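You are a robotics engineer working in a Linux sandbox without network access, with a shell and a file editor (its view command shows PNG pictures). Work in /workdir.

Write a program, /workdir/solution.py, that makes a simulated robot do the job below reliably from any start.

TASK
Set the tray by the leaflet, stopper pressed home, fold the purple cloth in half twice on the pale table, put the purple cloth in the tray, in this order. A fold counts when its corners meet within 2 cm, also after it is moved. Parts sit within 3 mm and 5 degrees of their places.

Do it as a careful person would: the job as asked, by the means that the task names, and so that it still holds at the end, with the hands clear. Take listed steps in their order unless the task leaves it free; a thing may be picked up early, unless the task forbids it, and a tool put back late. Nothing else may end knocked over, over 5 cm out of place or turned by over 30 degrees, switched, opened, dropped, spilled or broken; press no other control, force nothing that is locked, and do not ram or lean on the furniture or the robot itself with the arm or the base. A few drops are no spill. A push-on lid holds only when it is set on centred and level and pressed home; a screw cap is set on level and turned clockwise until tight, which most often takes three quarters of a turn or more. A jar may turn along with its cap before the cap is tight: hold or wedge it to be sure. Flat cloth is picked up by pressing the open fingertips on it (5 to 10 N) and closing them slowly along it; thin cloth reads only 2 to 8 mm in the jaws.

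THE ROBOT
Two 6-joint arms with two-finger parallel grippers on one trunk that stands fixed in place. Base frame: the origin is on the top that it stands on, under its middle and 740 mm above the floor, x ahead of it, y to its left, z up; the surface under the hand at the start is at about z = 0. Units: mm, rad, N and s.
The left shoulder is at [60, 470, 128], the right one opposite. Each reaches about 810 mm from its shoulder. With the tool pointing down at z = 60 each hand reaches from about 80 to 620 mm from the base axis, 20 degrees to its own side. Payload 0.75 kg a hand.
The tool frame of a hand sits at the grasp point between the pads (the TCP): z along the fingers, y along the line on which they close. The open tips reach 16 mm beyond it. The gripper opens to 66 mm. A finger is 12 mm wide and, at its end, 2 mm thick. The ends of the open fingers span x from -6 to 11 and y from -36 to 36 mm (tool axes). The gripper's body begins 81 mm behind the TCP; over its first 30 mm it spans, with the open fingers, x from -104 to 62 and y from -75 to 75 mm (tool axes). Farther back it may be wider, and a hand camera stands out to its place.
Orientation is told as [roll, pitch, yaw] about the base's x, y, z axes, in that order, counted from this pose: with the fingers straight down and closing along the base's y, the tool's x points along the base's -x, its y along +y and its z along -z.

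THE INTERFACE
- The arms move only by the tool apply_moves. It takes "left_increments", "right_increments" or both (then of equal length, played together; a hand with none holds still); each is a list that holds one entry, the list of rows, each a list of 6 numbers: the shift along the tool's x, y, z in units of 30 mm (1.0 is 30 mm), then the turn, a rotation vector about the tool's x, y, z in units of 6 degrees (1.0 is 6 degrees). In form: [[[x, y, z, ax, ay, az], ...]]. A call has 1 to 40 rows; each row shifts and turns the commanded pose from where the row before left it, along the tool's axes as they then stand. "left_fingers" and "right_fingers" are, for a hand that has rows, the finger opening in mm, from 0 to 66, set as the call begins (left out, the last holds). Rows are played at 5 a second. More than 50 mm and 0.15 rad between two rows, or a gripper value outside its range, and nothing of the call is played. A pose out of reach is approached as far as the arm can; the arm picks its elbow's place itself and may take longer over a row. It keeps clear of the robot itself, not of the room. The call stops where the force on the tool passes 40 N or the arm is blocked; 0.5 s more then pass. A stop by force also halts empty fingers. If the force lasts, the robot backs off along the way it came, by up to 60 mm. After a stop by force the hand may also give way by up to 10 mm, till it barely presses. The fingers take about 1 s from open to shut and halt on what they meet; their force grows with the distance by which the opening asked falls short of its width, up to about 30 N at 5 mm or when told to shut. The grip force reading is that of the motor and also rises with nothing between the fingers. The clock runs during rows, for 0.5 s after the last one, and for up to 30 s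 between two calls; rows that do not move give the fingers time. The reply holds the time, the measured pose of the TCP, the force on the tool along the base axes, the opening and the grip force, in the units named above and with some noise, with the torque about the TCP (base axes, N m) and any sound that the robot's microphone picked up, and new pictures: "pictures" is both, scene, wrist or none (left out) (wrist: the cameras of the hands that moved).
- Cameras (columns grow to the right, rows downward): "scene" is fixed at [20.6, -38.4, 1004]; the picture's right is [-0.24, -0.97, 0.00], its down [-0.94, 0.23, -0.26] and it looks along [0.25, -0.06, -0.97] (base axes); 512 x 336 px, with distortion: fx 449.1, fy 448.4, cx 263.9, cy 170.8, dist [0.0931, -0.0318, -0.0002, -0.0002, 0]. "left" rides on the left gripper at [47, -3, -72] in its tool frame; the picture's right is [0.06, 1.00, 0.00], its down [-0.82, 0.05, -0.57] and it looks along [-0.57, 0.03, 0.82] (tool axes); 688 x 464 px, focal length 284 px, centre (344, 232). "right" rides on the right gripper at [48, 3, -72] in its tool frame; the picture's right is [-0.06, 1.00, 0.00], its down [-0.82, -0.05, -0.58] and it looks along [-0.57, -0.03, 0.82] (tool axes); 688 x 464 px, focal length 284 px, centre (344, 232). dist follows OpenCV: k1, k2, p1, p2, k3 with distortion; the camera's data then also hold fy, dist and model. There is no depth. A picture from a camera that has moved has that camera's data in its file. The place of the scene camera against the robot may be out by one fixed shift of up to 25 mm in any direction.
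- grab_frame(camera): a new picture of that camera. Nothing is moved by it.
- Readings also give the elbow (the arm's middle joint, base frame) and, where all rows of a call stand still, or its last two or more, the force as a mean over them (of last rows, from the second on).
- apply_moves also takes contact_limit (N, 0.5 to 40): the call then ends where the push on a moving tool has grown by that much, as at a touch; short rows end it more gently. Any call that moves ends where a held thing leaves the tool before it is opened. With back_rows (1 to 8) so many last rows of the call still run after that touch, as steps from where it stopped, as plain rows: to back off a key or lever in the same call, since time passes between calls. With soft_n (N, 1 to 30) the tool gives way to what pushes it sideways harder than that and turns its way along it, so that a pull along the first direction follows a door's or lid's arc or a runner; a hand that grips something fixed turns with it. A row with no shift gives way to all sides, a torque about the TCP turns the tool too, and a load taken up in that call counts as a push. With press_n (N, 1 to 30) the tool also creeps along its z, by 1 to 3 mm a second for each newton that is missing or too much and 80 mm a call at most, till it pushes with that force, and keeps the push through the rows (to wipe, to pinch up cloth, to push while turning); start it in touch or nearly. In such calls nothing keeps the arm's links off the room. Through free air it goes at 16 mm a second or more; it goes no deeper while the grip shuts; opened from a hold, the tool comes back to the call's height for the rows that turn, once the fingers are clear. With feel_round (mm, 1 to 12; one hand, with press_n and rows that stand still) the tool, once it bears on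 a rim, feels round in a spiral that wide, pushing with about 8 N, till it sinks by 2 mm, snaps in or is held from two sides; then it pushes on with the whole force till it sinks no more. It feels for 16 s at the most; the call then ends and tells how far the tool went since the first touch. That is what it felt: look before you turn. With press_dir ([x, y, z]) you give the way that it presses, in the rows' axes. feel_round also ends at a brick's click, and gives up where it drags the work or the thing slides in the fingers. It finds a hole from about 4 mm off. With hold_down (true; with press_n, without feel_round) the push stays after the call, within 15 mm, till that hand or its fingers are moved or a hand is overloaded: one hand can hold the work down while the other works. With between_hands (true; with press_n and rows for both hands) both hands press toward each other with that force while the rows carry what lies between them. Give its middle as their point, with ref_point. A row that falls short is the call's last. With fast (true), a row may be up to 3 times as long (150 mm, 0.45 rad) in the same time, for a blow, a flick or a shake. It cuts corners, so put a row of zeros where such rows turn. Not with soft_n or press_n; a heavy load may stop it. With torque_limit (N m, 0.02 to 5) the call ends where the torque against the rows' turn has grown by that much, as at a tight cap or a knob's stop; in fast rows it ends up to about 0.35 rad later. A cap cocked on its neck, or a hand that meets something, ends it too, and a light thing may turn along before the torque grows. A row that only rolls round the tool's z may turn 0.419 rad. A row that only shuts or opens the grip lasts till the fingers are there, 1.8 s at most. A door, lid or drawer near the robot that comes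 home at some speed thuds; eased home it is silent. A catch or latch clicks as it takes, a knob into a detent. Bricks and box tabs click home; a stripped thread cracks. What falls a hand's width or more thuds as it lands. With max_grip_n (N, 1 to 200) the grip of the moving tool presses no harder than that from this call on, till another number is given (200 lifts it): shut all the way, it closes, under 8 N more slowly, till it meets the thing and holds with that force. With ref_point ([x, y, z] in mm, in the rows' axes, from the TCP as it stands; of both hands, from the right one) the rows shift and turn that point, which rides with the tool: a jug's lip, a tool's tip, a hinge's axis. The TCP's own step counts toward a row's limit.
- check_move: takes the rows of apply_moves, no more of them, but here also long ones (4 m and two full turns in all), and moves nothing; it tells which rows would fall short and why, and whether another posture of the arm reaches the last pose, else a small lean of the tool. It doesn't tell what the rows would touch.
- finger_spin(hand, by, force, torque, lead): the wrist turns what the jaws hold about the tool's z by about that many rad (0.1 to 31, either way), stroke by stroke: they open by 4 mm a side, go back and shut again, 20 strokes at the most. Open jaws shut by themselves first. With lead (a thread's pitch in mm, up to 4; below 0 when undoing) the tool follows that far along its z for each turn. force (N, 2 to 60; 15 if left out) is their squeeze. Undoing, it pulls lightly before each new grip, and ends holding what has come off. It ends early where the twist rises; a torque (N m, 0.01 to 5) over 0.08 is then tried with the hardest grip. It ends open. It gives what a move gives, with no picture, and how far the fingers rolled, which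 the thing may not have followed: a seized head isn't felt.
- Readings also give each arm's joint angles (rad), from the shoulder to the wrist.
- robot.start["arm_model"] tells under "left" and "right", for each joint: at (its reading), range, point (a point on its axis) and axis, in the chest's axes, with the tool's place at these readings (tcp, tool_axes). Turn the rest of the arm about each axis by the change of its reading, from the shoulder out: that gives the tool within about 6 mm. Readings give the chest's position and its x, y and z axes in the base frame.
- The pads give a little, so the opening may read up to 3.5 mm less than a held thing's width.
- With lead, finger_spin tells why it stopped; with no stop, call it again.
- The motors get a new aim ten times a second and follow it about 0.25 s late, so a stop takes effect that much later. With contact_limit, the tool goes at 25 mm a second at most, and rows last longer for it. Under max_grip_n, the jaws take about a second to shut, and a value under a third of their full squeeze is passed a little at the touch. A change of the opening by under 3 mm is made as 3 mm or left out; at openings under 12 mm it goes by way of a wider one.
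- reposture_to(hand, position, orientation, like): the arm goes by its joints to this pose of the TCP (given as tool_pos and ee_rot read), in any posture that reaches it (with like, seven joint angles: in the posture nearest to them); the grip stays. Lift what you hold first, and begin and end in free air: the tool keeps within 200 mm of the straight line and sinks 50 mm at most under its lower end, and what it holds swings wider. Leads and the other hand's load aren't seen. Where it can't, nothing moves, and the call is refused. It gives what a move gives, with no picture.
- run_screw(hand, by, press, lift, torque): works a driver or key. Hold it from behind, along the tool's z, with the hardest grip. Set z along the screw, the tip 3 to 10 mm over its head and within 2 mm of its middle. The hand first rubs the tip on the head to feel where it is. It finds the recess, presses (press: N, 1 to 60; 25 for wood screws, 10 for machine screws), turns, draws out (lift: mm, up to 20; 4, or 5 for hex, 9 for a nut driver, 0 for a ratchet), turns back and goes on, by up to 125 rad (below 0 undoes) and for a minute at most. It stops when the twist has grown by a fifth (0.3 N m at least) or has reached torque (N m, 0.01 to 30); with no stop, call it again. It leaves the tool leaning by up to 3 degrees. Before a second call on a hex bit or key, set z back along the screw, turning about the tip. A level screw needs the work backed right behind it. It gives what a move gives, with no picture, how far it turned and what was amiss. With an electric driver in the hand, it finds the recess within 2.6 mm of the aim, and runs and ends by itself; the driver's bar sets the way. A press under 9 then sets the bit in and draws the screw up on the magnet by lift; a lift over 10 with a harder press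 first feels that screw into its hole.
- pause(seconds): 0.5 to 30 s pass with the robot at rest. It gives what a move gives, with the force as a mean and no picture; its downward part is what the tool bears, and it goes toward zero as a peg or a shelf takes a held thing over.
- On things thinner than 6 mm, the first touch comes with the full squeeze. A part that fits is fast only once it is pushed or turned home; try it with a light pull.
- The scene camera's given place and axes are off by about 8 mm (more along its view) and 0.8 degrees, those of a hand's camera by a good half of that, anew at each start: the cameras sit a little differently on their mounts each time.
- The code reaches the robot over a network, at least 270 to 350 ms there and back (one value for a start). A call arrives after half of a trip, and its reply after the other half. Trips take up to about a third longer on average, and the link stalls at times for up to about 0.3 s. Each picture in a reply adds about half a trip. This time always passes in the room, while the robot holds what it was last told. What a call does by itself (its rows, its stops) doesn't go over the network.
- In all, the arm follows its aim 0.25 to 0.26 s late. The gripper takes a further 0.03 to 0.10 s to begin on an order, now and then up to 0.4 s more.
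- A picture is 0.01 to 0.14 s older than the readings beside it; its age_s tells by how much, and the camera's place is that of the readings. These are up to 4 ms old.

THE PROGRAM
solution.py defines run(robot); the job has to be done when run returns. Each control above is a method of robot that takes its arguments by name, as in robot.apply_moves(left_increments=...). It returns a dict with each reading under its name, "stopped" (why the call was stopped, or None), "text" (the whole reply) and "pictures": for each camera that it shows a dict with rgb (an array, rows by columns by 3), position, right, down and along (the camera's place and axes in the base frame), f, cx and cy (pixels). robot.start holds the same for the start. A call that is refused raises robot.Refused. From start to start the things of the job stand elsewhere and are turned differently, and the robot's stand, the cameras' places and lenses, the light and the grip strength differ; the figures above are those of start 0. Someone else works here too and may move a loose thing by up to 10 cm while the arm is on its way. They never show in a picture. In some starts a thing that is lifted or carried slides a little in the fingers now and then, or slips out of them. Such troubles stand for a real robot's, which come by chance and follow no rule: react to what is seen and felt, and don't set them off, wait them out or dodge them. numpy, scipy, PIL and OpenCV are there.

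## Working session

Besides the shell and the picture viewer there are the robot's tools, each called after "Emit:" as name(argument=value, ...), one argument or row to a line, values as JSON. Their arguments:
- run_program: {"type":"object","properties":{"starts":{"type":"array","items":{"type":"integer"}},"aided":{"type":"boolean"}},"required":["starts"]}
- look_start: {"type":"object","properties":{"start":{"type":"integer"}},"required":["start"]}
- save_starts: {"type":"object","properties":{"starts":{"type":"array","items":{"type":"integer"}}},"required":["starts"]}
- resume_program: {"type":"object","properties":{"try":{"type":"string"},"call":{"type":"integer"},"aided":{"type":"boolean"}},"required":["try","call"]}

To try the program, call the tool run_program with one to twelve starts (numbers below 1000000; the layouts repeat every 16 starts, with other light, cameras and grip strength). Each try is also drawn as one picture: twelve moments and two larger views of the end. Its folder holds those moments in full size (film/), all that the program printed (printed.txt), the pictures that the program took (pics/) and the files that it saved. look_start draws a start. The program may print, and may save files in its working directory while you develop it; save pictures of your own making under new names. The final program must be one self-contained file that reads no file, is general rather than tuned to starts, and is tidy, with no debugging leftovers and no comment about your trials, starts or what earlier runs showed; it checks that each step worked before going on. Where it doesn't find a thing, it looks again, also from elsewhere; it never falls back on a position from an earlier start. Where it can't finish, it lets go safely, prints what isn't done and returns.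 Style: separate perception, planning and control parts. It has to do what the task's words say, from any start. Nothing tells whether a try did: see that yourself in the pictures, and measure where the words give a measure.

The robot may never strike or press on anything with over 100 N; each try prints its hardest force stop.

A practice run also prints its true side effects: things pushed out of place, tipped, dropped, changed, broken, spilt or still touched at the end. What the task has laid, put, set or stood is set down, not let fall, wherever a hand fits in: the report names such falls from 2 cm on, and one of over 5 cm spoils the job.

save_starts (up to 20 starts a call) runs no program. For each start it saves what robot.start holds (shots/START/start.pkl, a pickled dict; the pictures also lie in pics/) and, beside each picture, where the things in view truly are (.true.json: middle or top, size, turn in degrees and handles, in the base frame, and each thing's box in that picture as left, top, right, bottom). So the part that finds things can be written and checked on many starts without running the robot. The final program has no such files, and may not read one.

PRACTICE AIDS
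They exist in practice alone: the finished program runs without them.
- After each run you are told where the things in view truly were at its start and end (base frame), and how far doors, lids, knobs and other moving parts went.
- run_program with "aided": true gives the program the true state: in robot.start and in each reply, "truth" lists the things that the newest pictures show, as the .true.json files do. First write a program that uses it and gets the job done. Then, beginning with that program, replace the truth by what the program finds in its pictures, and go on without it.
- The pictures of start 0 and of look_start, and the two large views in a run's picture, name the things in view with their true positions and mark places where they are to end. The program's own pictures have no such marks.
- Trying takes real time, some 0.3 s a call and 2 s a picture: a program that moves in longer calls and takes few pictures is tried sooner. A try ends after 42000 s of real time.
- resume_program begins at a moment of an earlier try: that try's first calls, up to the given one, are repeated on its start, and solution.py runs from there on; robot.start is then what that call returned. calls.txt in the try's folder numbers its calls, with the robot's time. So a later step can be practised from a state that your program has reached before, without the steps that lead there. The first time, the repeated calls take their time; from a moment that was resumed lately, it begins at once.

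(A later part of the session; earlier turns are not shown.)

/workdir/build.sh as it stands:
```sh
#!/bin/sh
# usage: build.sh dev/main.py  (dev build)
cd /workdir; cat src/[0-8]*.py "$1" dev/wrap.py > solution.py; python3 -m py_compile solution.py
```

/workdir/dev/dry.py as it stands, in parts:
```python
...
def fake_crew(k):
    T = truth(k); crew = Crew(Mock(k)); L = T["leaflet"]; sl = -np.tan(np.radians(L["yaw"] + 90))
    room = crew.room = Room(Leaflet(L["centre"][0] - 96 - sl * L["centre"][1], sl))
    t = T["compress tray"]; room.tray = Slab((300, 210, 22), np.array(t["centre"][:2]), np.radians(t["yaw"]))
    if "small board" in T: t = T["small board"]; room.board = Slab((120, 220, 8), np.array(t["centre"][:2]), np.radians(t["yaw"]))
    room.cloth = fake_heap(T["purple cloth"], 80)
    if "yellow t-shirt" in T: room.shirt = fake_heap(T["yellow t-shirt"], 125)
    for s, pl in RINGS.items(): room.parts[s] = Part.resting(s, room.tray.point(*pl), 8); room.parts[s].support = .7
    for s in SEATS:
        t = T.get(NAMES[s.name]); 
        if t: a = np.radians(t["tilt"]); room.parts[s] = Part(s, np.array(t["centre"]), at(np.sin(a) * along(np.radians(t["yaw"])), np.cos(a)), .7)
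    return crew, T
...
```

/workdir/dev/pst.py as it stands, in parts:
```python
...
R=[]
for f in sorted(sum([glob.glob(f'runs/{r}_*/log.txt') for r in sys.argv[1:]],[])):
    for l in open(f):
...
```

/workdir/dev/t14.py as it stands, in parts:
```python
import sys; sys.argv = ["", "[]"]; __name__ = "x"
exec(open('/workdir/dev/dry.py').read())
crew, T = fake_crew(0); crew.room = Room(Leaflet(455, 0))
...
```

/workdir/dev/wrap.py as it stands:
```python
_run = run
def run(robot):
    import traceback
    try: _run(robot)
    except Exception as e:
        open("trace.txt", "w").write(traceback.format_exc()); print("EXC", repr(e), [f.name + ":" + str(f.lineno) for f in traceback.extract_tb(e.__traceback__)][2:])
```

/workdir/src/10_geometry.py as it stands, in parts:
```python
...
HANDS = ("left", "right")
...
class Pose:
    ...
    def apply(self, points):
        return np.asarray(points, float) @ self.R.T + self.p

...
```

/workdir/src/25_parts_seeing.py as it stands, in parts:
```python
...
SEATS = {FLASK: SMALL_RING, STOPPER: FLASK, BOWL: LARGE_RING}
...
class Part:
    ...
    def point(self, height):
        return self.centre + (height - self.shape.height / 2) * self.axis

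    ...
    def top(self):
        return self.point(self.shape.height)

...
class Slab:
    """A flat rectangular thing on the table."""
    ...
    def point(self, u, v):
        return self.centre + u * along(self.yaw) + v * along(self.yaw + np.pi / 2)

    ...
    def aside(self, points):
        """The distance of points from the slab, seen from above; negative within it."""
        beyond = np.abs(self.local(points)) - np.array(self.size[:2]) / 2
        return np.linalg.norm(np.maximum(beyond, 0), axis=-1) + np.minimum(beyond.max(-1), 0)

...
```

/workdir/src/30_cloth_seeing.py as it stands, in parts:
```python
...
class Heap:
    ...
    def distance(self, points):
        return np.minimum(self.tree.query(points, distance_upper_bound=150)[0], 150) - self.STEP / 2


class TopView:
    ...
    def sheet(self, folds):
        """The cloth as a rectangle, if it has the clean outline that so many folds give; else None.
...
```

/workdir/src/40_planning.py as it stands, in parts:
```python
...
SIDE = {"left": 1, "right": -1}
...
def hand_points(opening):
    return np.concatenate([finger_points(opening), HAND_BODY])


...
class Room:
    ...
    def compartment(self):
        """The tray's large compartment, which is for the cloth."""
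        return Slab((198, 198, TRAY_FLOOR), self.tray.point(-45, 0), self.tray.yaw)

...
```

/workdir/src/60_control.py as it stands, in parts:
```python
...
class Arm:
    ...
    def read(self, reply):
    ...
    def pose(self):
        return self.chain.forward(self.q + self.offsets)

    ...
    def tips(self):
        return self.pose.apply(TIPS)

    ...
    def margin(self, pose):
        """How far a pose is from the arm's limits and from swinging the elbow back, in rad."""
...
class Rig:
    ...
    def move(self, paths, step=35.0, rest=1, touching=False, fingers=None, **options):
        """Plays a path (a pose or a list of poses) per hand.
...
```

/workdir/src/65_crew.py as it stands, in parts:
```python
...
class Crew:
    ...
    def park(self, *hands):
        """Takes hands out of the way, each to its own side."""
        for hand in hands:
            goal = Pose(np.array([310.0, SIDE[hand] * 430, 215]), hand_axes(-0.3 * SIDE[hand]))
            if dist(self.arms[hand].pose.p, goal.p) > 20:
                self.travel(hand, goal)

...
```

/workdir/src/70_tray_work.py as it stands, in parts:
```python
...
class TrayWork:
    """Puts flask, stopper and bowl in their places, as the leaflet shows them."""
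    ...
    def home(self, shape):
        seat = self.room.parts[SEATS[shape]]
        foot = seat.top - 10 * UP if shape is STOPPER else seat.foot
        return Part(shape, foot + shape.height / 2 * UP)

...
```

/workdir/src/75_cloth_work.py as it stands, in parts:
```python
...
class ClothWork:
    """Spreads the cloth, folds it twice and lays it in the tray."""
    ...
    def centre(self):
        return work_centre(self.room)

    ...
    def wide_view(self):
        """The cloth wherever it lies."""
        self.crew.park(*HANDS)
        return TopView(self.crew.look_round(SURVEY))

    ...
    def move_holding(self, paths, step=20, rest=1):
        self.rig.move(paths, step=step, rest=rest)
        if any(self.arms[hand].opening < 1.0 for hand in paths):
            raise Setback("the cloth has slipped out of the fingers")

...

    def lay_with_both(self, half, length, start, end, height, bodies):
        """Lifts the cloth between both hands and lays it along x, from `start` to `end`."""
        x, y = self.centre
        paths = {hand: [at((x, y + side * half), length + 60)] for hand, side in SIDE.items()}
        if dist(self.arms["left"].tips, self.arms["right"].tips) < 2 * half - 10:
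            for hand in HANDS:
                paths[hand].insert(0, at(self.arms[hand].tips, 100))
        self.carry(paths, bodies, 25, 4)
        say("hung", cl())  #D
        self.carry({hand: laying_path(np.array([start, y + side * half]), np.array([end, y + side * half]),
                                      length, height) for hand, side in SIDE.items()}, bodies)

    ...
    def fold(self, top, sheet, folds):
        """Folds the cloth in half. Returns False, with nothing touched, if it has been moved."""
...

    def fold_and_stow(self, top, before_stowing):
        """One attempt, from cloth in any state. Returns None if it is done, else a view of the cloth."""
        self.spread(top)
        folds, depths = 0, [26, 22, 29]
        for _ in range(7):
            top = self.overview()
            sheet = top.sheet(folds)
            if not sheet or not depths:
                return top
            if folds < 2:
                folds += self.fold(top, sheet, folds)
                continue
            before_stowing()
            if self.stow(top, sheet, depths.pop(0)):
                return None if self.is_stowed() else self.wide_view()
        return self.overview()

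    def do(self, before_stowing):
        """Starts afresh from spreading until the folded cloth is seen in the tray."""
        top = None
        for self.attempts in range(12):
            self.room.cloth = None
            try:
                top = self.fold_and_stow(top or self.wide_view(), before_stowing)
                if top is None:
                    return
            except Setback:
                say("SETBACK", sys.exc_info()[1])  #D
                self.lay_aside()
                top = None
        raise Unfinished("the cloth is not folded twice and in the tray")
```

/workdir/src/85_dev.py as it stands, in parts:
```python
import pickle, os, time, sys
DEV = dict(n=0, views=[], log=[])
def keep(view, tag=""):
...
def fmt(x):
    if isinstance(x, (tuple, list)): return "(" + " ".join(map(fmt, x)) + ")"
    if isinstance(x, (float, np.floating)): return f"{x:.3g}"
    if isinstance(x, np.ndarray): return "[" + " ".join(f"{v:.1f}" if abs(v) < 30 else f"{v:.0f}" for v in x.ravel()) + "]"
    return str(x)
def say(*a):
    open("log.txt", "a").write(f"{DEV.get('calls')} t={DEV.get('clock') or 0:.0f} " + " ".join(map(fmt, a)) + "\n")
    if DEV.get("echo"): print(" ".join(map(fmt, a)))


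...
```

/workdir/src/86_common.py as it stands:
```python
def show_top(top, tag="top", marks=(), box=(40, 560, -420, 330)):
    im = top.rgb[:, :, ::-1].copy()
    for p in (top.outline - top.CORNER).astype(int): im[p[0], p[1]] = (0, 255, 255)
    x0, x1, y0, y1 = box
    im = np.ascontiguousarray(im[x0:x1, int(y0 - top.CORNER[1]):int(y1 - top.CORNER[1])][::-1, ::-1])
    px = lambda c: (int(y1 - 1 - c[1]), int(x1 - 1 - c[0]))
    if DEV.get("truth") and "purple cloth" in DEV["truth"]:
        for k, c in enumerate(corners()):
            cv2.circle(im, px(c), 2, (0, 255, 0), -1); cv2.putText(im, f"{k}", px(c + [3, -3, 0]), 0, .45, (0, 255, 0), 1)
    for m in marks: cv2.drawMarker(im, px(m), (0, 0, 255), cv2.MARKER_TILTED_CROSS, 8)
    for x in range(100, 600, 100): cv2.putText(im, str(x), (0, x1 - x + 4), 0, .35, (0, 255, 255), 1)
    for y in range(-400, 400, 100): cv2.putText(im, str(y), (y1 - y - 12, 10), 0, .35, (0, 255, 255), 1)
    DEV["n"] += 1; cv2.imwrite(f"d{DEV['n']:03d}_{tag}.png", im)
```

```bash
cd /workdir && ls src
cat > dev/dryc.py <<'E'
import sys; __name__ = "x"
exec(open('/workdir/dev/dry.py').read())
def show_top(*a, **k): pass
def scene(*a): pass
_TV = TopView
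def fake_top(poly):
    t = _TV.__new__(_TV); m = np.zeros(_TV.SIZE, np.uint8); cv2.fillPoly(m, [(np.array(poly) - _TV.CORNER)[:, ::-1].astype(np.int32)], 1)
    t.cloth = m > 0; t.bare = ~t.cloth; t.depth = ndimage.distance_transform_edt(t.cloth) - ndimage.distance_transform_edt(t.bare); t.outline = max(cv2.findContours(m, 0, 1)[0], key=len)[:, 0, ::-1] + _TV.CORNER; return t
POLY = [None]; RNG = np.random.default_rng(1)
def TopView(views, level=0): return fake_top(POLY[0])
DEV["clock"] = 0
def wrapm(name, after=None, before=None):
    f = getattr(ClothWork, name)
    def g(s, *a, **k):
        before and before(s, *a, **k); r = f(s, *a, **k); after and after(s, *a, **k); return r
    setattr(ClothWork, name, g)
def box(c, u, v, yaw=0.0): s = Slab((0, 0, 0), np.array(c, float), yaw); return [s.point(a * u, b * v) for a, b in QUADRANTS]
def a1(s, paths, *a):
    h = list(paths)[0]
    if len(paths) == 1 and abs(paths[h][-1][2] - 50) < 1: p = s.arms[h].tips[:2]; d = SIDE[h]; POLY[0] = p + np.array([(0, 0), (70, -285 * d), (0, -355 * d), (-70, -285 * d)])
def a2(s, half, length, start, end, height, bodies):
    y = s.centre[1]; w = np.sign(end - start)
    POLY[0] = [(end, y + 200), (end - 205, y), (end, y - 200)] if length < 220 else box((end - 130 * w, y), 144, 144, RNG.uniform(-.08, .08))
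def a3(s, top, sheet, folds):
    c = s.centre; POLY[0] = box(c + (5, 43 * (1 if c[1] > -25 else -1)), 145, 73, RNG.uniform(-.08, .08)) if folds == 0 else box((c[0] + 68, max(c[1] - 70, -60)), 73, 73, RNG.uniform(-.12, .12))
def a4(s, *a): b = s.room.compartment; POLY[0] = box(b.centre, 73, 73, b.yaw)
def a5(s, *a): s.arms["right"].opening = 3.8
wrapm("carry", a1); wrapm("lay_with_both", a2); wrapm("fold", a3); wrapm("stow", a4); wrapm("scoop", a5)
def hands_gap(crew):
    a, b = (crew.arms[h].pose.apply(hand_points(crew.arms[h].opening)) for h in HANDS); return cKDTree(a).query(b)[0].min()
def watch(crew):
    send = crew.rig._send; worst = [999, 999]
    def f(rows, fingers=None, **o):
        n = len(next(iter(rows.values())))
        for k in range(n):
            r = send({h: v[k:k + 1] for h, v in rows.items()}, fingers, **o)
            if k % 2 == 0 or k == n - 1:
                c = culprit(crew); g = hands_gap(crew), c[0]
                for i in (0, 1):
                    if g[i] < worst[i]: worst[i] = round(g[i]); worst.append((i, [q.name for q in traceback.extract_stack() if q.name not in ("g", "f", "move", "each", "<module>", "job", "fold_and_stow")] + [c[1:]]))
        return r
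    crew.rig._send = f; return worst
def ready(k):
    crew, T = fake_crew(k); w = TrayWork.__new__(TrayWork); w.room = crew.room
    for s in SEATS: crew.room.parts[s] = w.home(s)
    POLY[0] = np.array(T["purple cloth"]["corners"])[:, :2]; crew.park(*HANDS); crew.room.cloth = None; return crew
def each(job):
  for k in eval(sys.argv[1]):
    try:
        crew = ready(k); worst = watch(crew); cw = ClothWork(crew); r = job(cw)
        print(k, "ok", r, cw.centre, crew.rig.robot.rows, worst[:2], [[w[1] for w in worst[2:] if w[0] == i][-1] for i in (0, 1) if worst[i] < (22, 8)[i]])
    except Exception as e: print(k, "EXC", repr(e), [f.name + ":" + str(f.lineno) for f in traceback.extract_tb(e.__traceback__) if f.name != "g"][2:])
def culprit(crew):
    r = crew.room; out = []
    for h, a in crew.arms.items():
        P = a.pose.apply(hand_points(a.opening))
        d = dict(pole=(np.hypot(P[:, 0], P[:, 1]) - np.where(P[:, 2] < 110, 48, 28)).min(), leaf=r.leaflet.distance(P).min(), tray=np.maximum(r.tray.distance(P), -r.compartment.aside(P)).min(), parts=min(p.distance(P).min() for p in r.parts.values()), board=r.board.distance(P).min() if r.board else 999, shirt=r.shirt.distance(P).min() if r.shirt else 999)
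        k = min(d, key=d.get); out.append((d[k], h, k, a.tips.round()))
    return min(out, key=lambda o: o[0])
E
cat > dev/dc2.py <<'E'
exec(open('/workdir/dev/dryc.py').read())
def job(cw): return cw.fold_and_stow(cw.wide_view(), lambda: None)
each(job)
E
(python3 dev/dc2.py "range(8)" q > /tmp/a.txt 2>&1 &  python3 dev/dc2.py "range(8,16)" q > /tmp/b.txt 2>&1; wait); cat /tmp/a.txt /tmp/b.txt | cut -c1-260
```

```text
10_geometry.py
20_calibration.py
25_parts_seeing.py
30_cloth_seeing.py
40_planning.py
45_cloth_planning.py
60_control.py
65_crew.py
70_tray_work.py
75_cloth_work.py
85_dev.py
86_common.py
90_main.py
0 ok None [275. -35.] 1476 [29, 5] [['stow', 'release', 'fingers', ('right', 'tray', array([ 403., -326.,   17.]))]]
1 ok None [275.  -5.] 1503 [30, 5] [['stow', 'release', 'fingers', ('right', 'tray', array([ 430., -316.,   17.]))]]
2 ok None [275.  -5.] 1484 [29, 5] [['stow', 'release', 'fingers', ('right', 'tray', array([ 391., -312.,   17.]))]]
3 ok None [275. -10.] 1477 [30, 4] [['stow', 'release', 'fingers', ('right', 'tray', array([ 424., -318.,   16.]))]]
4 ok None [275. -50.] 1603 [33, 5] [['stow', 'release', 'fingers', ('right', 'tray', array([ 365., -344.,   17.]))]]
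5 ok None [275. -55.] 1608 [33, 5] [['stow', 'release', 'fingers', ('right', 'tray', array([ 447., -392.,   17.]))]]
6 ok None [275.   5.] 1480 [30, 5] [['stow', 'release', 'fingers', ('right', 'tray', array([ 372., -300.,   17.]))]]
7 ok None [275.  20.] 1478 [30, 5] [['stow', 'release', 'fingers', ('right', 'tray', array([ 352., -274.,   17.]))]]
8 ok None [275.   0.] 1610 [29, 5] [['stow', 'release', 'fingers', ('right', 'tray', array([ 418., -345.,   17.]))]]
9 ok None [275.  20.] 1484 [29, 5] [['stow', 'release', 'fingers', ('right', 'tray', array([ 385., -274.,   17.]))]]
10 ok None [275. -10.] 1485 [30, 5] [['stow', 'release', 'fingers', ('right', 'tray', array([ 418., -298.,   17.]))]]
11 ok None [275.  10.] 1603 [29, 4] [['stow', 'release', 'fingers', ('right', 'tray', array([ 415., -304.,   17.]))]]
12 ok None [275. -60.] 1495 [33, 3] [['spread', 'take_next_corner', 'release', 'fingers', ('right', 'tray', array([ 403., -216.,   24.]))]]
13 ok None [275.   0.] 1483 [30, 5] [['stow', 'release', 'fingers', ('right', 'tray', array([ 418., -333.,   17.]))]]
14 ok None [270.6 -10. ] 1489 [29, 2] [['fold', 'pinch', 'fingers', ('left', 'leaf', array([407., -16., -71.]))]]
15 ok None [275. -10.] 1475 [30, 5] [['stow', 'release', 'fingers', ('right', 'tray', array([ 380., -303.,   17.]))]]
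```

```bash
cd /workdir && cat > /tmp/d.py <<'E'
exec(open('/workdir/dev/dryc.py').read())
def job(cw):
    POLY[0]=box((273,-10),144,144,0.05); top=TopView([]); mv=cw.rig.move
    def m(p,*a,**k):
        r=mv(p,*a,**k); print([q.name for q in traceback.extract_stack()][-2], fmt([cw.arms[h].tips for h in HANDS]), fmt([cw.arms[h].margin(cw.arms[h].pose) for h in HANDS])); return r
    cw.rig.move=m; cw.fold(top,top.sheet(0),0)
each(job)
E
python3 /tmp/d.py "[14]" q | head -20
```

```text
travel ([407 107 90] [307 -431 199]) (0.719 0.209)
travel ([407 107 90] [139 -127 90]) (0.719 0.483)
still_there ([407 -3.5 60] [139 -17.4 60]) (0.206 0.673)
touch_down ([407 -3.5 60] [139 -17.4 60]) (0.206 0.673)
touch_down ([407 -3.5 25.0] [139 -17.4 25.0]) (0.28 0.679)
touch_down ([407 -3.5 -1.5] [139 -17.4 -1.5]) (0.264 0.685)
touch_down ([407 -3.5 -4.7] [139 -17.4 -4.8]) (0.261 0.686)
touch_down ([407 -3.5 -7.9] [139 -17.4 -8.0]) (0.259 0.686)
touch_down ([407 -3.5 -11.1] [139 -17.4 -11.3]) (0.256 0.687)
touch_down ([407 -3.5 -14.3] [139 -17.4 -14.5]) (0.253 0.688)
lift_off ([407 -3.5 10.2] [139 -17.4 10.1]) (0.273 0.682)
move_holding ([403 -104 176] [136 -116 168]) (0.134 0.433)
move_holding ([405 107 6.1] [136 93 5.7]) (0.635 0.319)
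release ([405 107 -0.2] [136 93 -0.0]) (0.626 0.314)
release ([398 107 69] [137 93 70]) (0.723 0.289)
fold ([398 207 114] [137 -6.8 114]) (0.5 0.665)
14 ok None [270.6 -10. ] 259 [62, 21] []
```

```bash
cd /workdir && ./build.sh src/90_main.py && cat > dev/sumr.py <<'E'
import sys,glob,re
# usage: sumr.py run [pattern]  -> compact log of cloth steps
run=sys.argv[1]; pat=sys.argv[2] if len(sys.argv)>2 else 'TRAY SET|SPREAD|SETBACK|sheet|scooped|END|stop\]'
for d in sorted(glob.glob(f'/workdir/runs/{run}*'),key=lambda d:int(d.split('start')[-1])):
    print('==',d.split('/')[-1],open(d+'/printed.txt').read().strip()[:300])
    for l in open(d+'/log.txt'):
        if re.search(pat,l): print('  ',(l if len(sys.argv)>3 else re.sub(r' cloth \(.*','',l)).strip()[:190])
E
```

```text
(no output)
```

Emit:
run_program(
  starts=[16,18,21,23,24,27,28,31],
  aided=true,
)

```text
start 16: the program ran to its end; ended at 4673 s after 1701 calls; force stops 0; side effects: none; picture: runs/040_start16/film.png
truly, at the start (base frame, mm): compress tray middle [321.0, -365.0, 11.0], turned -94.0 degrees; teal flask middle [435.0, 15.0, 36.0], turned 173.0 degrees; dipping bowl middle [394.0, 180.0, 25.0], turned 92.0 degrees; cork stopper middle [317.0, 234.0, 21.0], turned -66.0 degrees; purple cloth middle [379.0, -24.0, 21.0], its own corners [[407.0, 13.0, 3.0], [388.0, -100.0, 1.0], [336.0, 37.0, 21.0], [369.0, 98.0, 2.0]], 22% lying open; pale table top [335.0, -60.0, 0.0], turned -90.0 degrees; tray top [324.0, -320.0, 8.0], turned -94.0 degrees; small board middle [308.0, 230.0, 10.0], turned -66.0 degrees; leaflet middle [593.0, -53.0, 133.0], turned -95.0 degrees; yellow t-shirt middle [323.0, 445.0, 35.0], its own corners (two of the hem, then the upper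 outer ends) [[262.0, 443.0, 2.0], [320.0, 448.0, 1.0], [357.0, 352.0, 1.0], [280.0, 516.0, 1.0]], the middle of its top edge [407.0, 431.0, 2.0], 19% lying open
truly, at the end (base frame, mm): compress tray middle [321.0, -365.0, 11.0], turned -94.0 degrees; teal flask middle [366.0, -470.0, 44.0], turned 130.0 degrees; dipping bowl middle [269.0, -464.0, 29.0], turned 6.0 degrees; cork stopper middle [366.0, -470.0, 81.0], turned -168.0 degrees; purple cloth middle [243.0, 128.0, 12.0], its own corners [[244.0, 311.0, 1.0], [235.0, 124.0, 2.0], [157.0, -43.0, 18.0], [263.0, 77.0, 1.0]], 34% lying open; pale table top [335.0, -60.0, 0.0], turned -90.0 degrees; tray top [324.0, -320.0, 8.0], turned -94.0 degrees; yellow t-shirt middle [323.0, 446.0, 32.0], its own corners (two of the hem, then the upper outer ends) [[262.0, 443.0, 2.0], [320.0, 448.0, 1.0], [357.0, 352.0, 1.0], [280.0, 516.0, 1.0]], the middle of its top edge [407.0, 431.0, 1.0], 19% lying open; small board middle [307.0, 231.0, 10.0], turned -66.0 degrees
Not done: folding the cloth and putting it in the tray (the cloth is not folded twice and in the tray).

start 18: the program ran to its end; ended at 4640 s after 1512 calls; force stops 0; side effects: compress cloth is still touched; picture: runs/040_start18/film.png
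truly, at the start (base frame, mm): compress tray middle [313.0, -362.0, 11.0], turned -87.0 degrees; teal flask middle [424.0, -4.0, 36.0], turned 23.0 degrees; dipping bowl middle [205.0, 243.0, 29.0], turned -119.0 degrees; cork stopper middle [318.0, 243.0, 21.0], turned -94.0 degrees; purple cloth middle [326.0, -6.0, 20.0], its own corners [[344.0, 39.0, 3.0], [346.0, -89.0, 1.0], [331.0, 1.0, 36.0], [296.0, 84.0, 1.0]], 26% lying open; pale table top [335.0, -60.0, 0.0], turned -90.0 degrees; tray top [311.0, -317.0, 8.0], turned -87.0 degrees; small board middle [308.0, 243.0, 10.0], turned -94.0 degrees; leaflet middle [615.0, -70.0, 133.0], turned -93.0 degrees; yellow t-shirt middle [324.0, 445.0, 35.0], its own corners (two of the hem, then the upper outer ends) [[263.0, 443.0, 2.0], [320.0, 448.0, 1.0], [357.0, 352.0, 1.0], [280.0, 516.0, 1.0]], the middle of its top edge [407.0, 431.0, 2.0], 19% lying open
truly, at the end (base frame, mm): compress tray middle [313.0, -362.0, 11.0], turned -87.0 degrees; teal flask middle [371.0, -461.0, 44.0], turned 7.0 degrees; dipping bowl middle [273.0, -466.0, 29.0], turned 156.0 degrees; cork stopper middle [371.0, -461.0, 81.0], turned 164.0 degrees; purple cloth middle [344.0, -348.0, 73.0], its own corners [[332.0, -353.0, 9.0], [295.0, -433.0, 218.0], [335.0, -332.0, 15.0], [400.0, -195.0, 7.0]], 36% lying open; pale table top [335.0, -60.0, 0.0], turned -90.0 degrees; tray top [311.0, -317.0, 8.0], turned -87.0 degrees; yellow t-shirt middle [324.0, 445.0, 32.0], its own corners (two of the hem, then the upper outer ends) [[262.0, 443.0, 2.0], [320.0, 448.0, 1.0], [357.0, 352.0, 1.0], [280.0, 516.0, 1.0]], the middle of its top edge [407.0, 431.0, 2.0], 19% lying open; small board middle [306.0, 249.0, 10.0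], turned -94.0 degrees
Not done: folding the cloth and putting it in the tray (the cloth is not folded twice and in the tray).

start 21: the program ran to its end; ended at 3257 s after 1098 calls; force stops 0; side effects: none; picture: runs/040_start21/film.png
truly, at the start (base frame, mm): compress tray middle [355.0, -409.0, 11.0], turned -110.0 degrees; teal flask middle [234.0, 309.0, 18.0], turned -9.0 degrees; dipping bowl middle [447.0, -65.0, 21.0], turned -150.0 degrees; cork stopper middle [305.0, 186.0, 21.0], turned -99.0 degrees; purple cloth middle [298.0, -55.0, 18.0], its own corners [[336.0, -20.0, 2.0], [343.0, -150.0, 1.0], [275.0, 8.0, 34.0], [270.0, 65.0, 4.0]], 24% lying open; pale table top [335.0, -110.0, 0.0], turned -90.0 degrees; tray top [370.0, -367.0, 8.0], turned -110.0 degrees; small board middle [296.0, 187.0, 10.0], turned -99.0 degrees; leaflet middle [620.0, -110.0, 133.0], turned -90.0 degrees; yellow t-shirt middle [323.0, 395.0, 34.0], its own corners (two of the hem, then the upper outer ends) [[262.0, 393.0, 2.0], [320.0, 398.0, 1.0], [357.0, 302.0, 1.0], [280.0, 466.0, 1.0]], the middle of its top edge [407.0, 381.0, 2.0], 19% lying open
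truly, at the end (base frame, mm): compress tray middle [356.0, -409.0, 11.0], turned -110.0 degrees; teal flask middle [371.0, -524.0, 44.0], turned 156.0 degrees; dipping bowl middle [280.0, -490.0, 29.0], turned 164.0 degrees; purple cloth middle [319.0, -376.0, 26.0], its own corners [[289.0, -416.0, 9.0], [262.0, -442.0, 23.0], [328.0, -331.0, 9.0], [373.0, -240.0, 19.0]], 39% lying open; pale table top [335.0, -110.0, 0.0], turned -90.0 degrees; tray top [371.0, -367.0, 8.0], turned -110.0 degrees; yellow t-shirt middle [325.0, 396.0, 30.0], its own corners (two of the hem, then the upper outer ends) [[262.0, 393.0, 2.0], [320.0, 398.0, 1.0], [357.0, 303.0, 1.0], [280.0, 466.0, 1.0]], the middle of its top edge [407.0, 381.0, 1.0], 19% lying open; small board middle [296.0, 187.0, 10.0], turned -99.0 degrees; leaflet middle [620.0, -110.0, 133.0], turned -90.0 degrees
EXC error("OpenCV(4.12.0) :-1: error: (-5:Bad argument) in function 'circle'\n> Overload resolution failed:\n>  - Layout of the output array img is incompatible with cv::Mat\n>  - Expected Ptr<cv::UMat> for argument 'img'\n") ['do_job:2569', 'do:2452', 'fold_and_stow:2431', 'spread:2333', 'take:2197', 'show_top:2544']

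start 23: the program ran to its end; ended at 3142 s after 1237 calls; force stops 0; side effects: none; picture: runs/040_start23/film.png
truly, at the start (base frame, mm): compress tray middle [285.0, -337.0, 11.0], turned -76.0 degrees; teal flask middle [334.0, 143.0, 36.0], turned 156.0 degrees; dipping bowl middle [170.0, 300.0, 29.0], turned 126.0 degrees; cork stopper middle [282.0, 287.0, 21.0], turned -84.0 degrees; purple cloth middle [329.0, 91.0, 20.0], its own corners [[357.0, 130.0, 1.0], [363.0, 2.0, 1.0], [303.0, 122.0, 20.0], [353.0, 172.0, 35.0]], 28% lying open; pale table top [285.0, -10.0, 0.0], turned -90.0 degrees; tray top [274.0, -293.0, 8.0], turned -76.0 degrees; small board middle [272.0, 286.0, 10.0], turned -84.0 degrees; leaflet middle [574.0, -13.0, 133.0], turned -91.0 degrees; yellow t-shirt middle [273.0, 495.0, 35.0], its own corners (two of the hem, then the upper outer ends) [[212.0, 493.0, 2.0], [270.0, 498.0, 1.0], [307.0, 402.0, 1.0], [230.0, 566.0, 1.0]], the middle of its top edge [357.0, 481.0, 2.0], 19% lying open
truly, at the end (base frame, mm): compress tray middle [285.0, -337.0, 11.0], turned -76.0 degrees; dipping bowl middle [266.0, -447.0, 29.0], turned 36.0 degrees; purple cloth middle [353.0, -374.0, 39.0], its own corners [[397.0, -189.0, 1.0], [403.0, -401.0, 23.0], [258.0, -482.0, 42.0], [402.0, -435.0, 19.0]], 32% lying open; pale table top [285.0, -10.0, 0.0], turned -90.0 degrees; tray top [274.0, -293.0, 8.0], turned -76.0 degrees; yellow t-shirt middle [274.0, 495.0, 34.0], its own corners (two of the hem, then the upper outer ends) [[212.0, 493.0, 2.0], [270.0, 498.0, 1.0], [307.0, 402.0, 1.0], [230.0, 566.0, 1.0]], the middle of its top edge [357.0, 481.0, 2.0], 19% lying open; small board middle [271.0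, 294.0, 10.0], turned -85.0 degrees
Not done: folding the cloth and putting it in the tray (the cloth is not folded twice and in the tray).

start 24: the program ran to its end; ended at 4447 s after 1452 calls; force stops 0; side effects: none; picture: runs/040_start24/film.png
truly, at the start (base frame, mm): compress tray middle [332.0, -377.0, 11.0], turned -99.0 degrees; teal flask middle [454.0, -149.0, 36.0], turned -117.0 degrees; dipping bowl middle [176.0, 245.0, 21.0], turned 144.0 degrees; cork stopper middle [359.0, 259.0, 21.0], turned -89.0 degrees; purple cloth middle [405.0, -44.0, 20.0], its own corners [[431.0, 1.0, 3.0], [444.0, -118.0, 1.0], [374.0, 3.0, 26.0], [368.0, 70.0, 3.0]], 24% lying open; pale table top [335.0, -60.0, 0.0], turned -90.0 degrees; tray top [339.0, -332.0, 8.0], turned -99.0 degrees; small board middle [349.0, 259.0, 10.0], turned -89.0 degrees; leaflet middle [614.0, -38.0, 133.0], turned -94.0 degrees
truly, at the end (base frame, mm): compress tray middle [333.0, -377.0, 11.0], turned -99.0 degrees; teal flask middle [370.0, -486.0, 44.0], turned 167.0 degrees; dipping bowl middle [273.0, -471.0, 29.0], turned 74.0 degrees; cork stopper middle [370.0, -486.0, 81.0], turned -17.0 degrees; purple cloth middle [263.0, 2.0, 4.0], its own corners [[397.0, 125.0, 13.0], [381.0, -124.0, 4.0], [115.0, -135.0, 10.0], [145.0, 137.0, 6.0]], 85% lying open; pale table top [335.0, -60.0, 0.0], turned -90.0 degrees; tray top [340.0, -332.0, 8.0], turned -99.0 degrees; yellow t-shirt middle [324.0, 445.0, 34.0], its own corners (two of the hem, then the upper outer ends) [[262.0, 443.0, 2.0], [320.0, 448.0, 1.0], [357.0, 352.0, 1.0], [280.0, 516.0, 1.0]], the middle of its top edge [407.0, 431.0, 2.0], 19% lying open; small board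 middle [349.0, 259.0, 10.0], turned -89.0 degrees
Not done: folding the cloth and putting it in the tray (the cloth is not folded twice and in the tray).

start 27: the program ran to its end; ended at 3576 s after 1223 calls; force stops 0; side effects: compress cloth is still touched; picture: runs/040_start27/film.png
truly, at the start (base frame, mm): compress tray middle [328.0, -339.0, 11.0], turned -98.0 degrees; teal flask middle [430.0, 79.0, 36.0], turned -140.0 degrees; dipping bowl middle [225.0, 318.0, 29.0], turned -139.0 degrees; cork stopper middle [319.0, 284.0, 21.0], turned -85.0 degrees; purple cloth middle [321.0, 78.0, 18.0], its own corners [[363.0, 110.0, 1.0], [337.0, -11.0, 1.0], [326.0, 122.0, 30.0], [320.0, 204.0, 3.0]], 24% lying open; pale table top [335.0, -10.0, 0.0], turned -90.0 degrees; tray top [334.0, -294.0, 8.0], turned -98.0 degrees; small board middle [309.0, 283.0, 10.0], turned -85.0 degrees; leaflet middle [611.0, -12.0, 133.0], turned -89.0 degrees; yellow t-shirt middle [324.0, 495.0, 35.0], its own corners (two of the hem, then the upper outer ends) [[263.0, 493.0, 2.0], [320.0, 498.0, 1.0], [357.0, 402.0, 1.0], [280.0, 566.0, 1.0]], the middle of its top edge [407.0, 481.0, 2.0], 19% lying open
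truly, at the end (base frame, mm): compress tray middle [329.0, -338.0, 11.0], turned -98.0 degrees; teal flask middle [368.0, -446.0, 44.0], turned -170.0 degrees; dipping bowl middle [271.0, -434.0, 29.0], turned 134.0 degrees; cork stopper middle [368.0, -446.0, 81.0], turned 162.0 degrees; purple cloth middle [341.0, 375.0, 75.0], its own corners [[441.0, 235.0, 5.0], [319.0, 406.0, 14.0], [278.0, 457.0, 226.0], [314.0, 415.0, 40.0]], 21% lying open; pale table top [335.0, -10.0, 0.0], turned -90.0 degrees; tray top [335.0, -294.0, 8.0], turned -98.0 degrees; yellow t-shirt middle [324.0, 495.0, 34.0], its own corners (two of the hem, then the upper outer ends) [[263.0, 493.0, 2.0], [320.0, 498.0, 1.0], [357.0, 402.0, 1.0], [280.0, 566.0, 1.0]], the middle of its top edge [407.0, 481.0, 2.0], 19% lying open; small board middle [308.0, 283.0, 10.0], turned -85.0 degrees
Not done: folding the cloth and putting it in the tray (the cloth is not folded twice and in the tray).

start 28: the program ran to its end; ended at 3752 s after 1260 calls; force stops 0; side effects: compress cloth is still touched; picture: runs/040_start28/film.png
truly, at the start (base frame, mm): compress tray middle [351.0, -408.0, 11.0], turned -72.0 degrees; teal flask middle [387.0, 21.0, 36.0], turned 102.0 degrees; dipping bowl middle [246.0, 214.0, 29.0], turned 7.0 degrees; cork stopper middle [317.0, 187.0, 21.0], turned -79.0 degrees; purple cloth middle [371.0, -74.0, 19.0], its own corners [[392.0, -30.0, 1.0], [415.0, -149.0, 1.0], [367.0, -34.0, 39.0], [349.0, 47.0, 1.0]], 24% lying open; pale table top [335.0, -110.0, 0.0], turned -90.0 degrees; tray top [337.0, -365.0, 8.0], turned -72.0 degrees; small board middle [307.0, 185.0, 10.0], turned -79.0 degrees; leaflet middle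 [624.0, -122.0, 133.0], turned -88.0 degrees; yellow t-shirt middle [324.0, 395.0, 35.0], its own corners (two of the hem, then the upper outer ends) [[263.0, 393.0, 2.0], [320.0, 398.0, 1.0], [357.0, 302.0, 1.0], [280.0, 466.0, 1.0]], the middle of its top edge [407.0, 381.0, 2.0], 19% lying open
truly, at the end (base frame, mm): compress tray middle [366.0, -399.0, 11.0], turned -73.0 degrees; teal flask middle [446.0, -481.0, 44.0], turned 23.0 degrees; dipping bowl middle [353.0, -509.0, 29.0], turned -99.0 degrees; cork stopper middle [446.0, -481.0, 81.0], turned -166.0 degrees; purple cloth middle [371.0, -374.0, 81.0], its own corners [[492.0, -250.0, 1.0], [350.0, -405.0, 9.0], [278.0, -456.0, 210.0], [330.0, -412.0, 22.0]], 23% lying open; pale table top [335.0, -110.0, 0.0], turned -90.0 degrees; tray top [352.0, -356.0, 8.0], turned -73.0 degrees; yellow t-shirt middle [325.0, 395.0, 32.0], its own corners (two of the hem, then the upper outer ends) [[262.0, 393.0, 2.0], [320.0, 398.0, 1.0], [357.0, 302.0, 1.0], [280.0, 466.0, 1.0]], the middle of its top edge [407.0, 381.0, 1.0], 19% lying open; small board middle [306.0, 185.0, 10.0], turned -78.0 degrees; leaflet middle [624.0, -122.0, 133.0], turned -88.0 degrees
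Not done: folding the cloth and putting it in the tray (the cloth is not folded twice and in the tray).

start 31: the program ran to its end; ended at 4691 s after 1567 calls; force stops 0; side effects: none; picture: runs/040_start31/film.png
truly, at the start (base frame, mm): compress tray middle [309.0, -362.0, 11.0], turned -79.0 degrees; teal flask middle [472.0, -31.0, 17.0], turned 67.0 degrees; dipping bowl middle [206.0, 246.0, 29.0], turned -36.0 degrees; cork stopper middle [314.0, 233.0, 21.0], turned -93.0 degrees; purple cloth middle [367.0, 41.0, 19.0], its own corners [[376.0, 73.0, 1.0], [347.0, -47.0, 13.0], [302.0, -66.0, 1.0], [290.0, 110.0, 1.0]], 31% lying open; pale table top [335.0, -60.0, 0.0], turned -90.0 degrees; tray top [301.0, -318.0, 8.0], turned -79.0 degrees; small board middle [304.0, 233.0, 10.0], turned -93.0 degrees; leaflet middle [634.0, -87.0, 133.0], turned -90.0 degrees; yellow t-shirt middle [324.0, 445.0, 35.0], its own corners (two of the hem, then the upper outer ends) [[263.0, 443.0, 2.0], [320.0, 448.0, 1.0], [357.0, 352.0, 1.0], [280.0, 516.0, 1.0]], the middle of its top edge [407.0, 431.0, 2.0], 19% lying open
truly, at the end (base frame, mm): compress tray middle [310.0, -362.0, 11.0], turned -79.0 degrees; teal flask middle [381.0, -452.0, 44.0], turned -160.0 degrees; dipping bowl middle [285.0, -470.0, 29.0], turned -128.0 degrees; purple cloth middle [256.0, 137.0, 11.0], its own corners [[241.0, 341.0, 4.0], [265.0, 130.0, 1.0], [342.0, -51.0, 5.0], [212.0, 124.0, 13.0]], 38% lying open; pale table top [335.0, -60.0, 0.0], turned -90.0 degrees; tray top [302.0, -318.0, 8.0], turned -79.0 degrees; yellow t-shirt middle [324.0, 445.0, 32.0], its own corners (two of the hem, then the upper outer ends) [[262.0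, 443.0, 2.0], [320.0, 448.0, 1.0], [357.0, 352.0, 1.0], [280.0, 516.0, 1.0]], the middle of its top edge [407.0, 431.0, 2.0], 19% lying open; small board middle [304.0, 239.0, 10.0], turned -92.0 degrees
Not done: folding the cloth and putting it in the tray (the cloth is not folded twice and in the tray).
```

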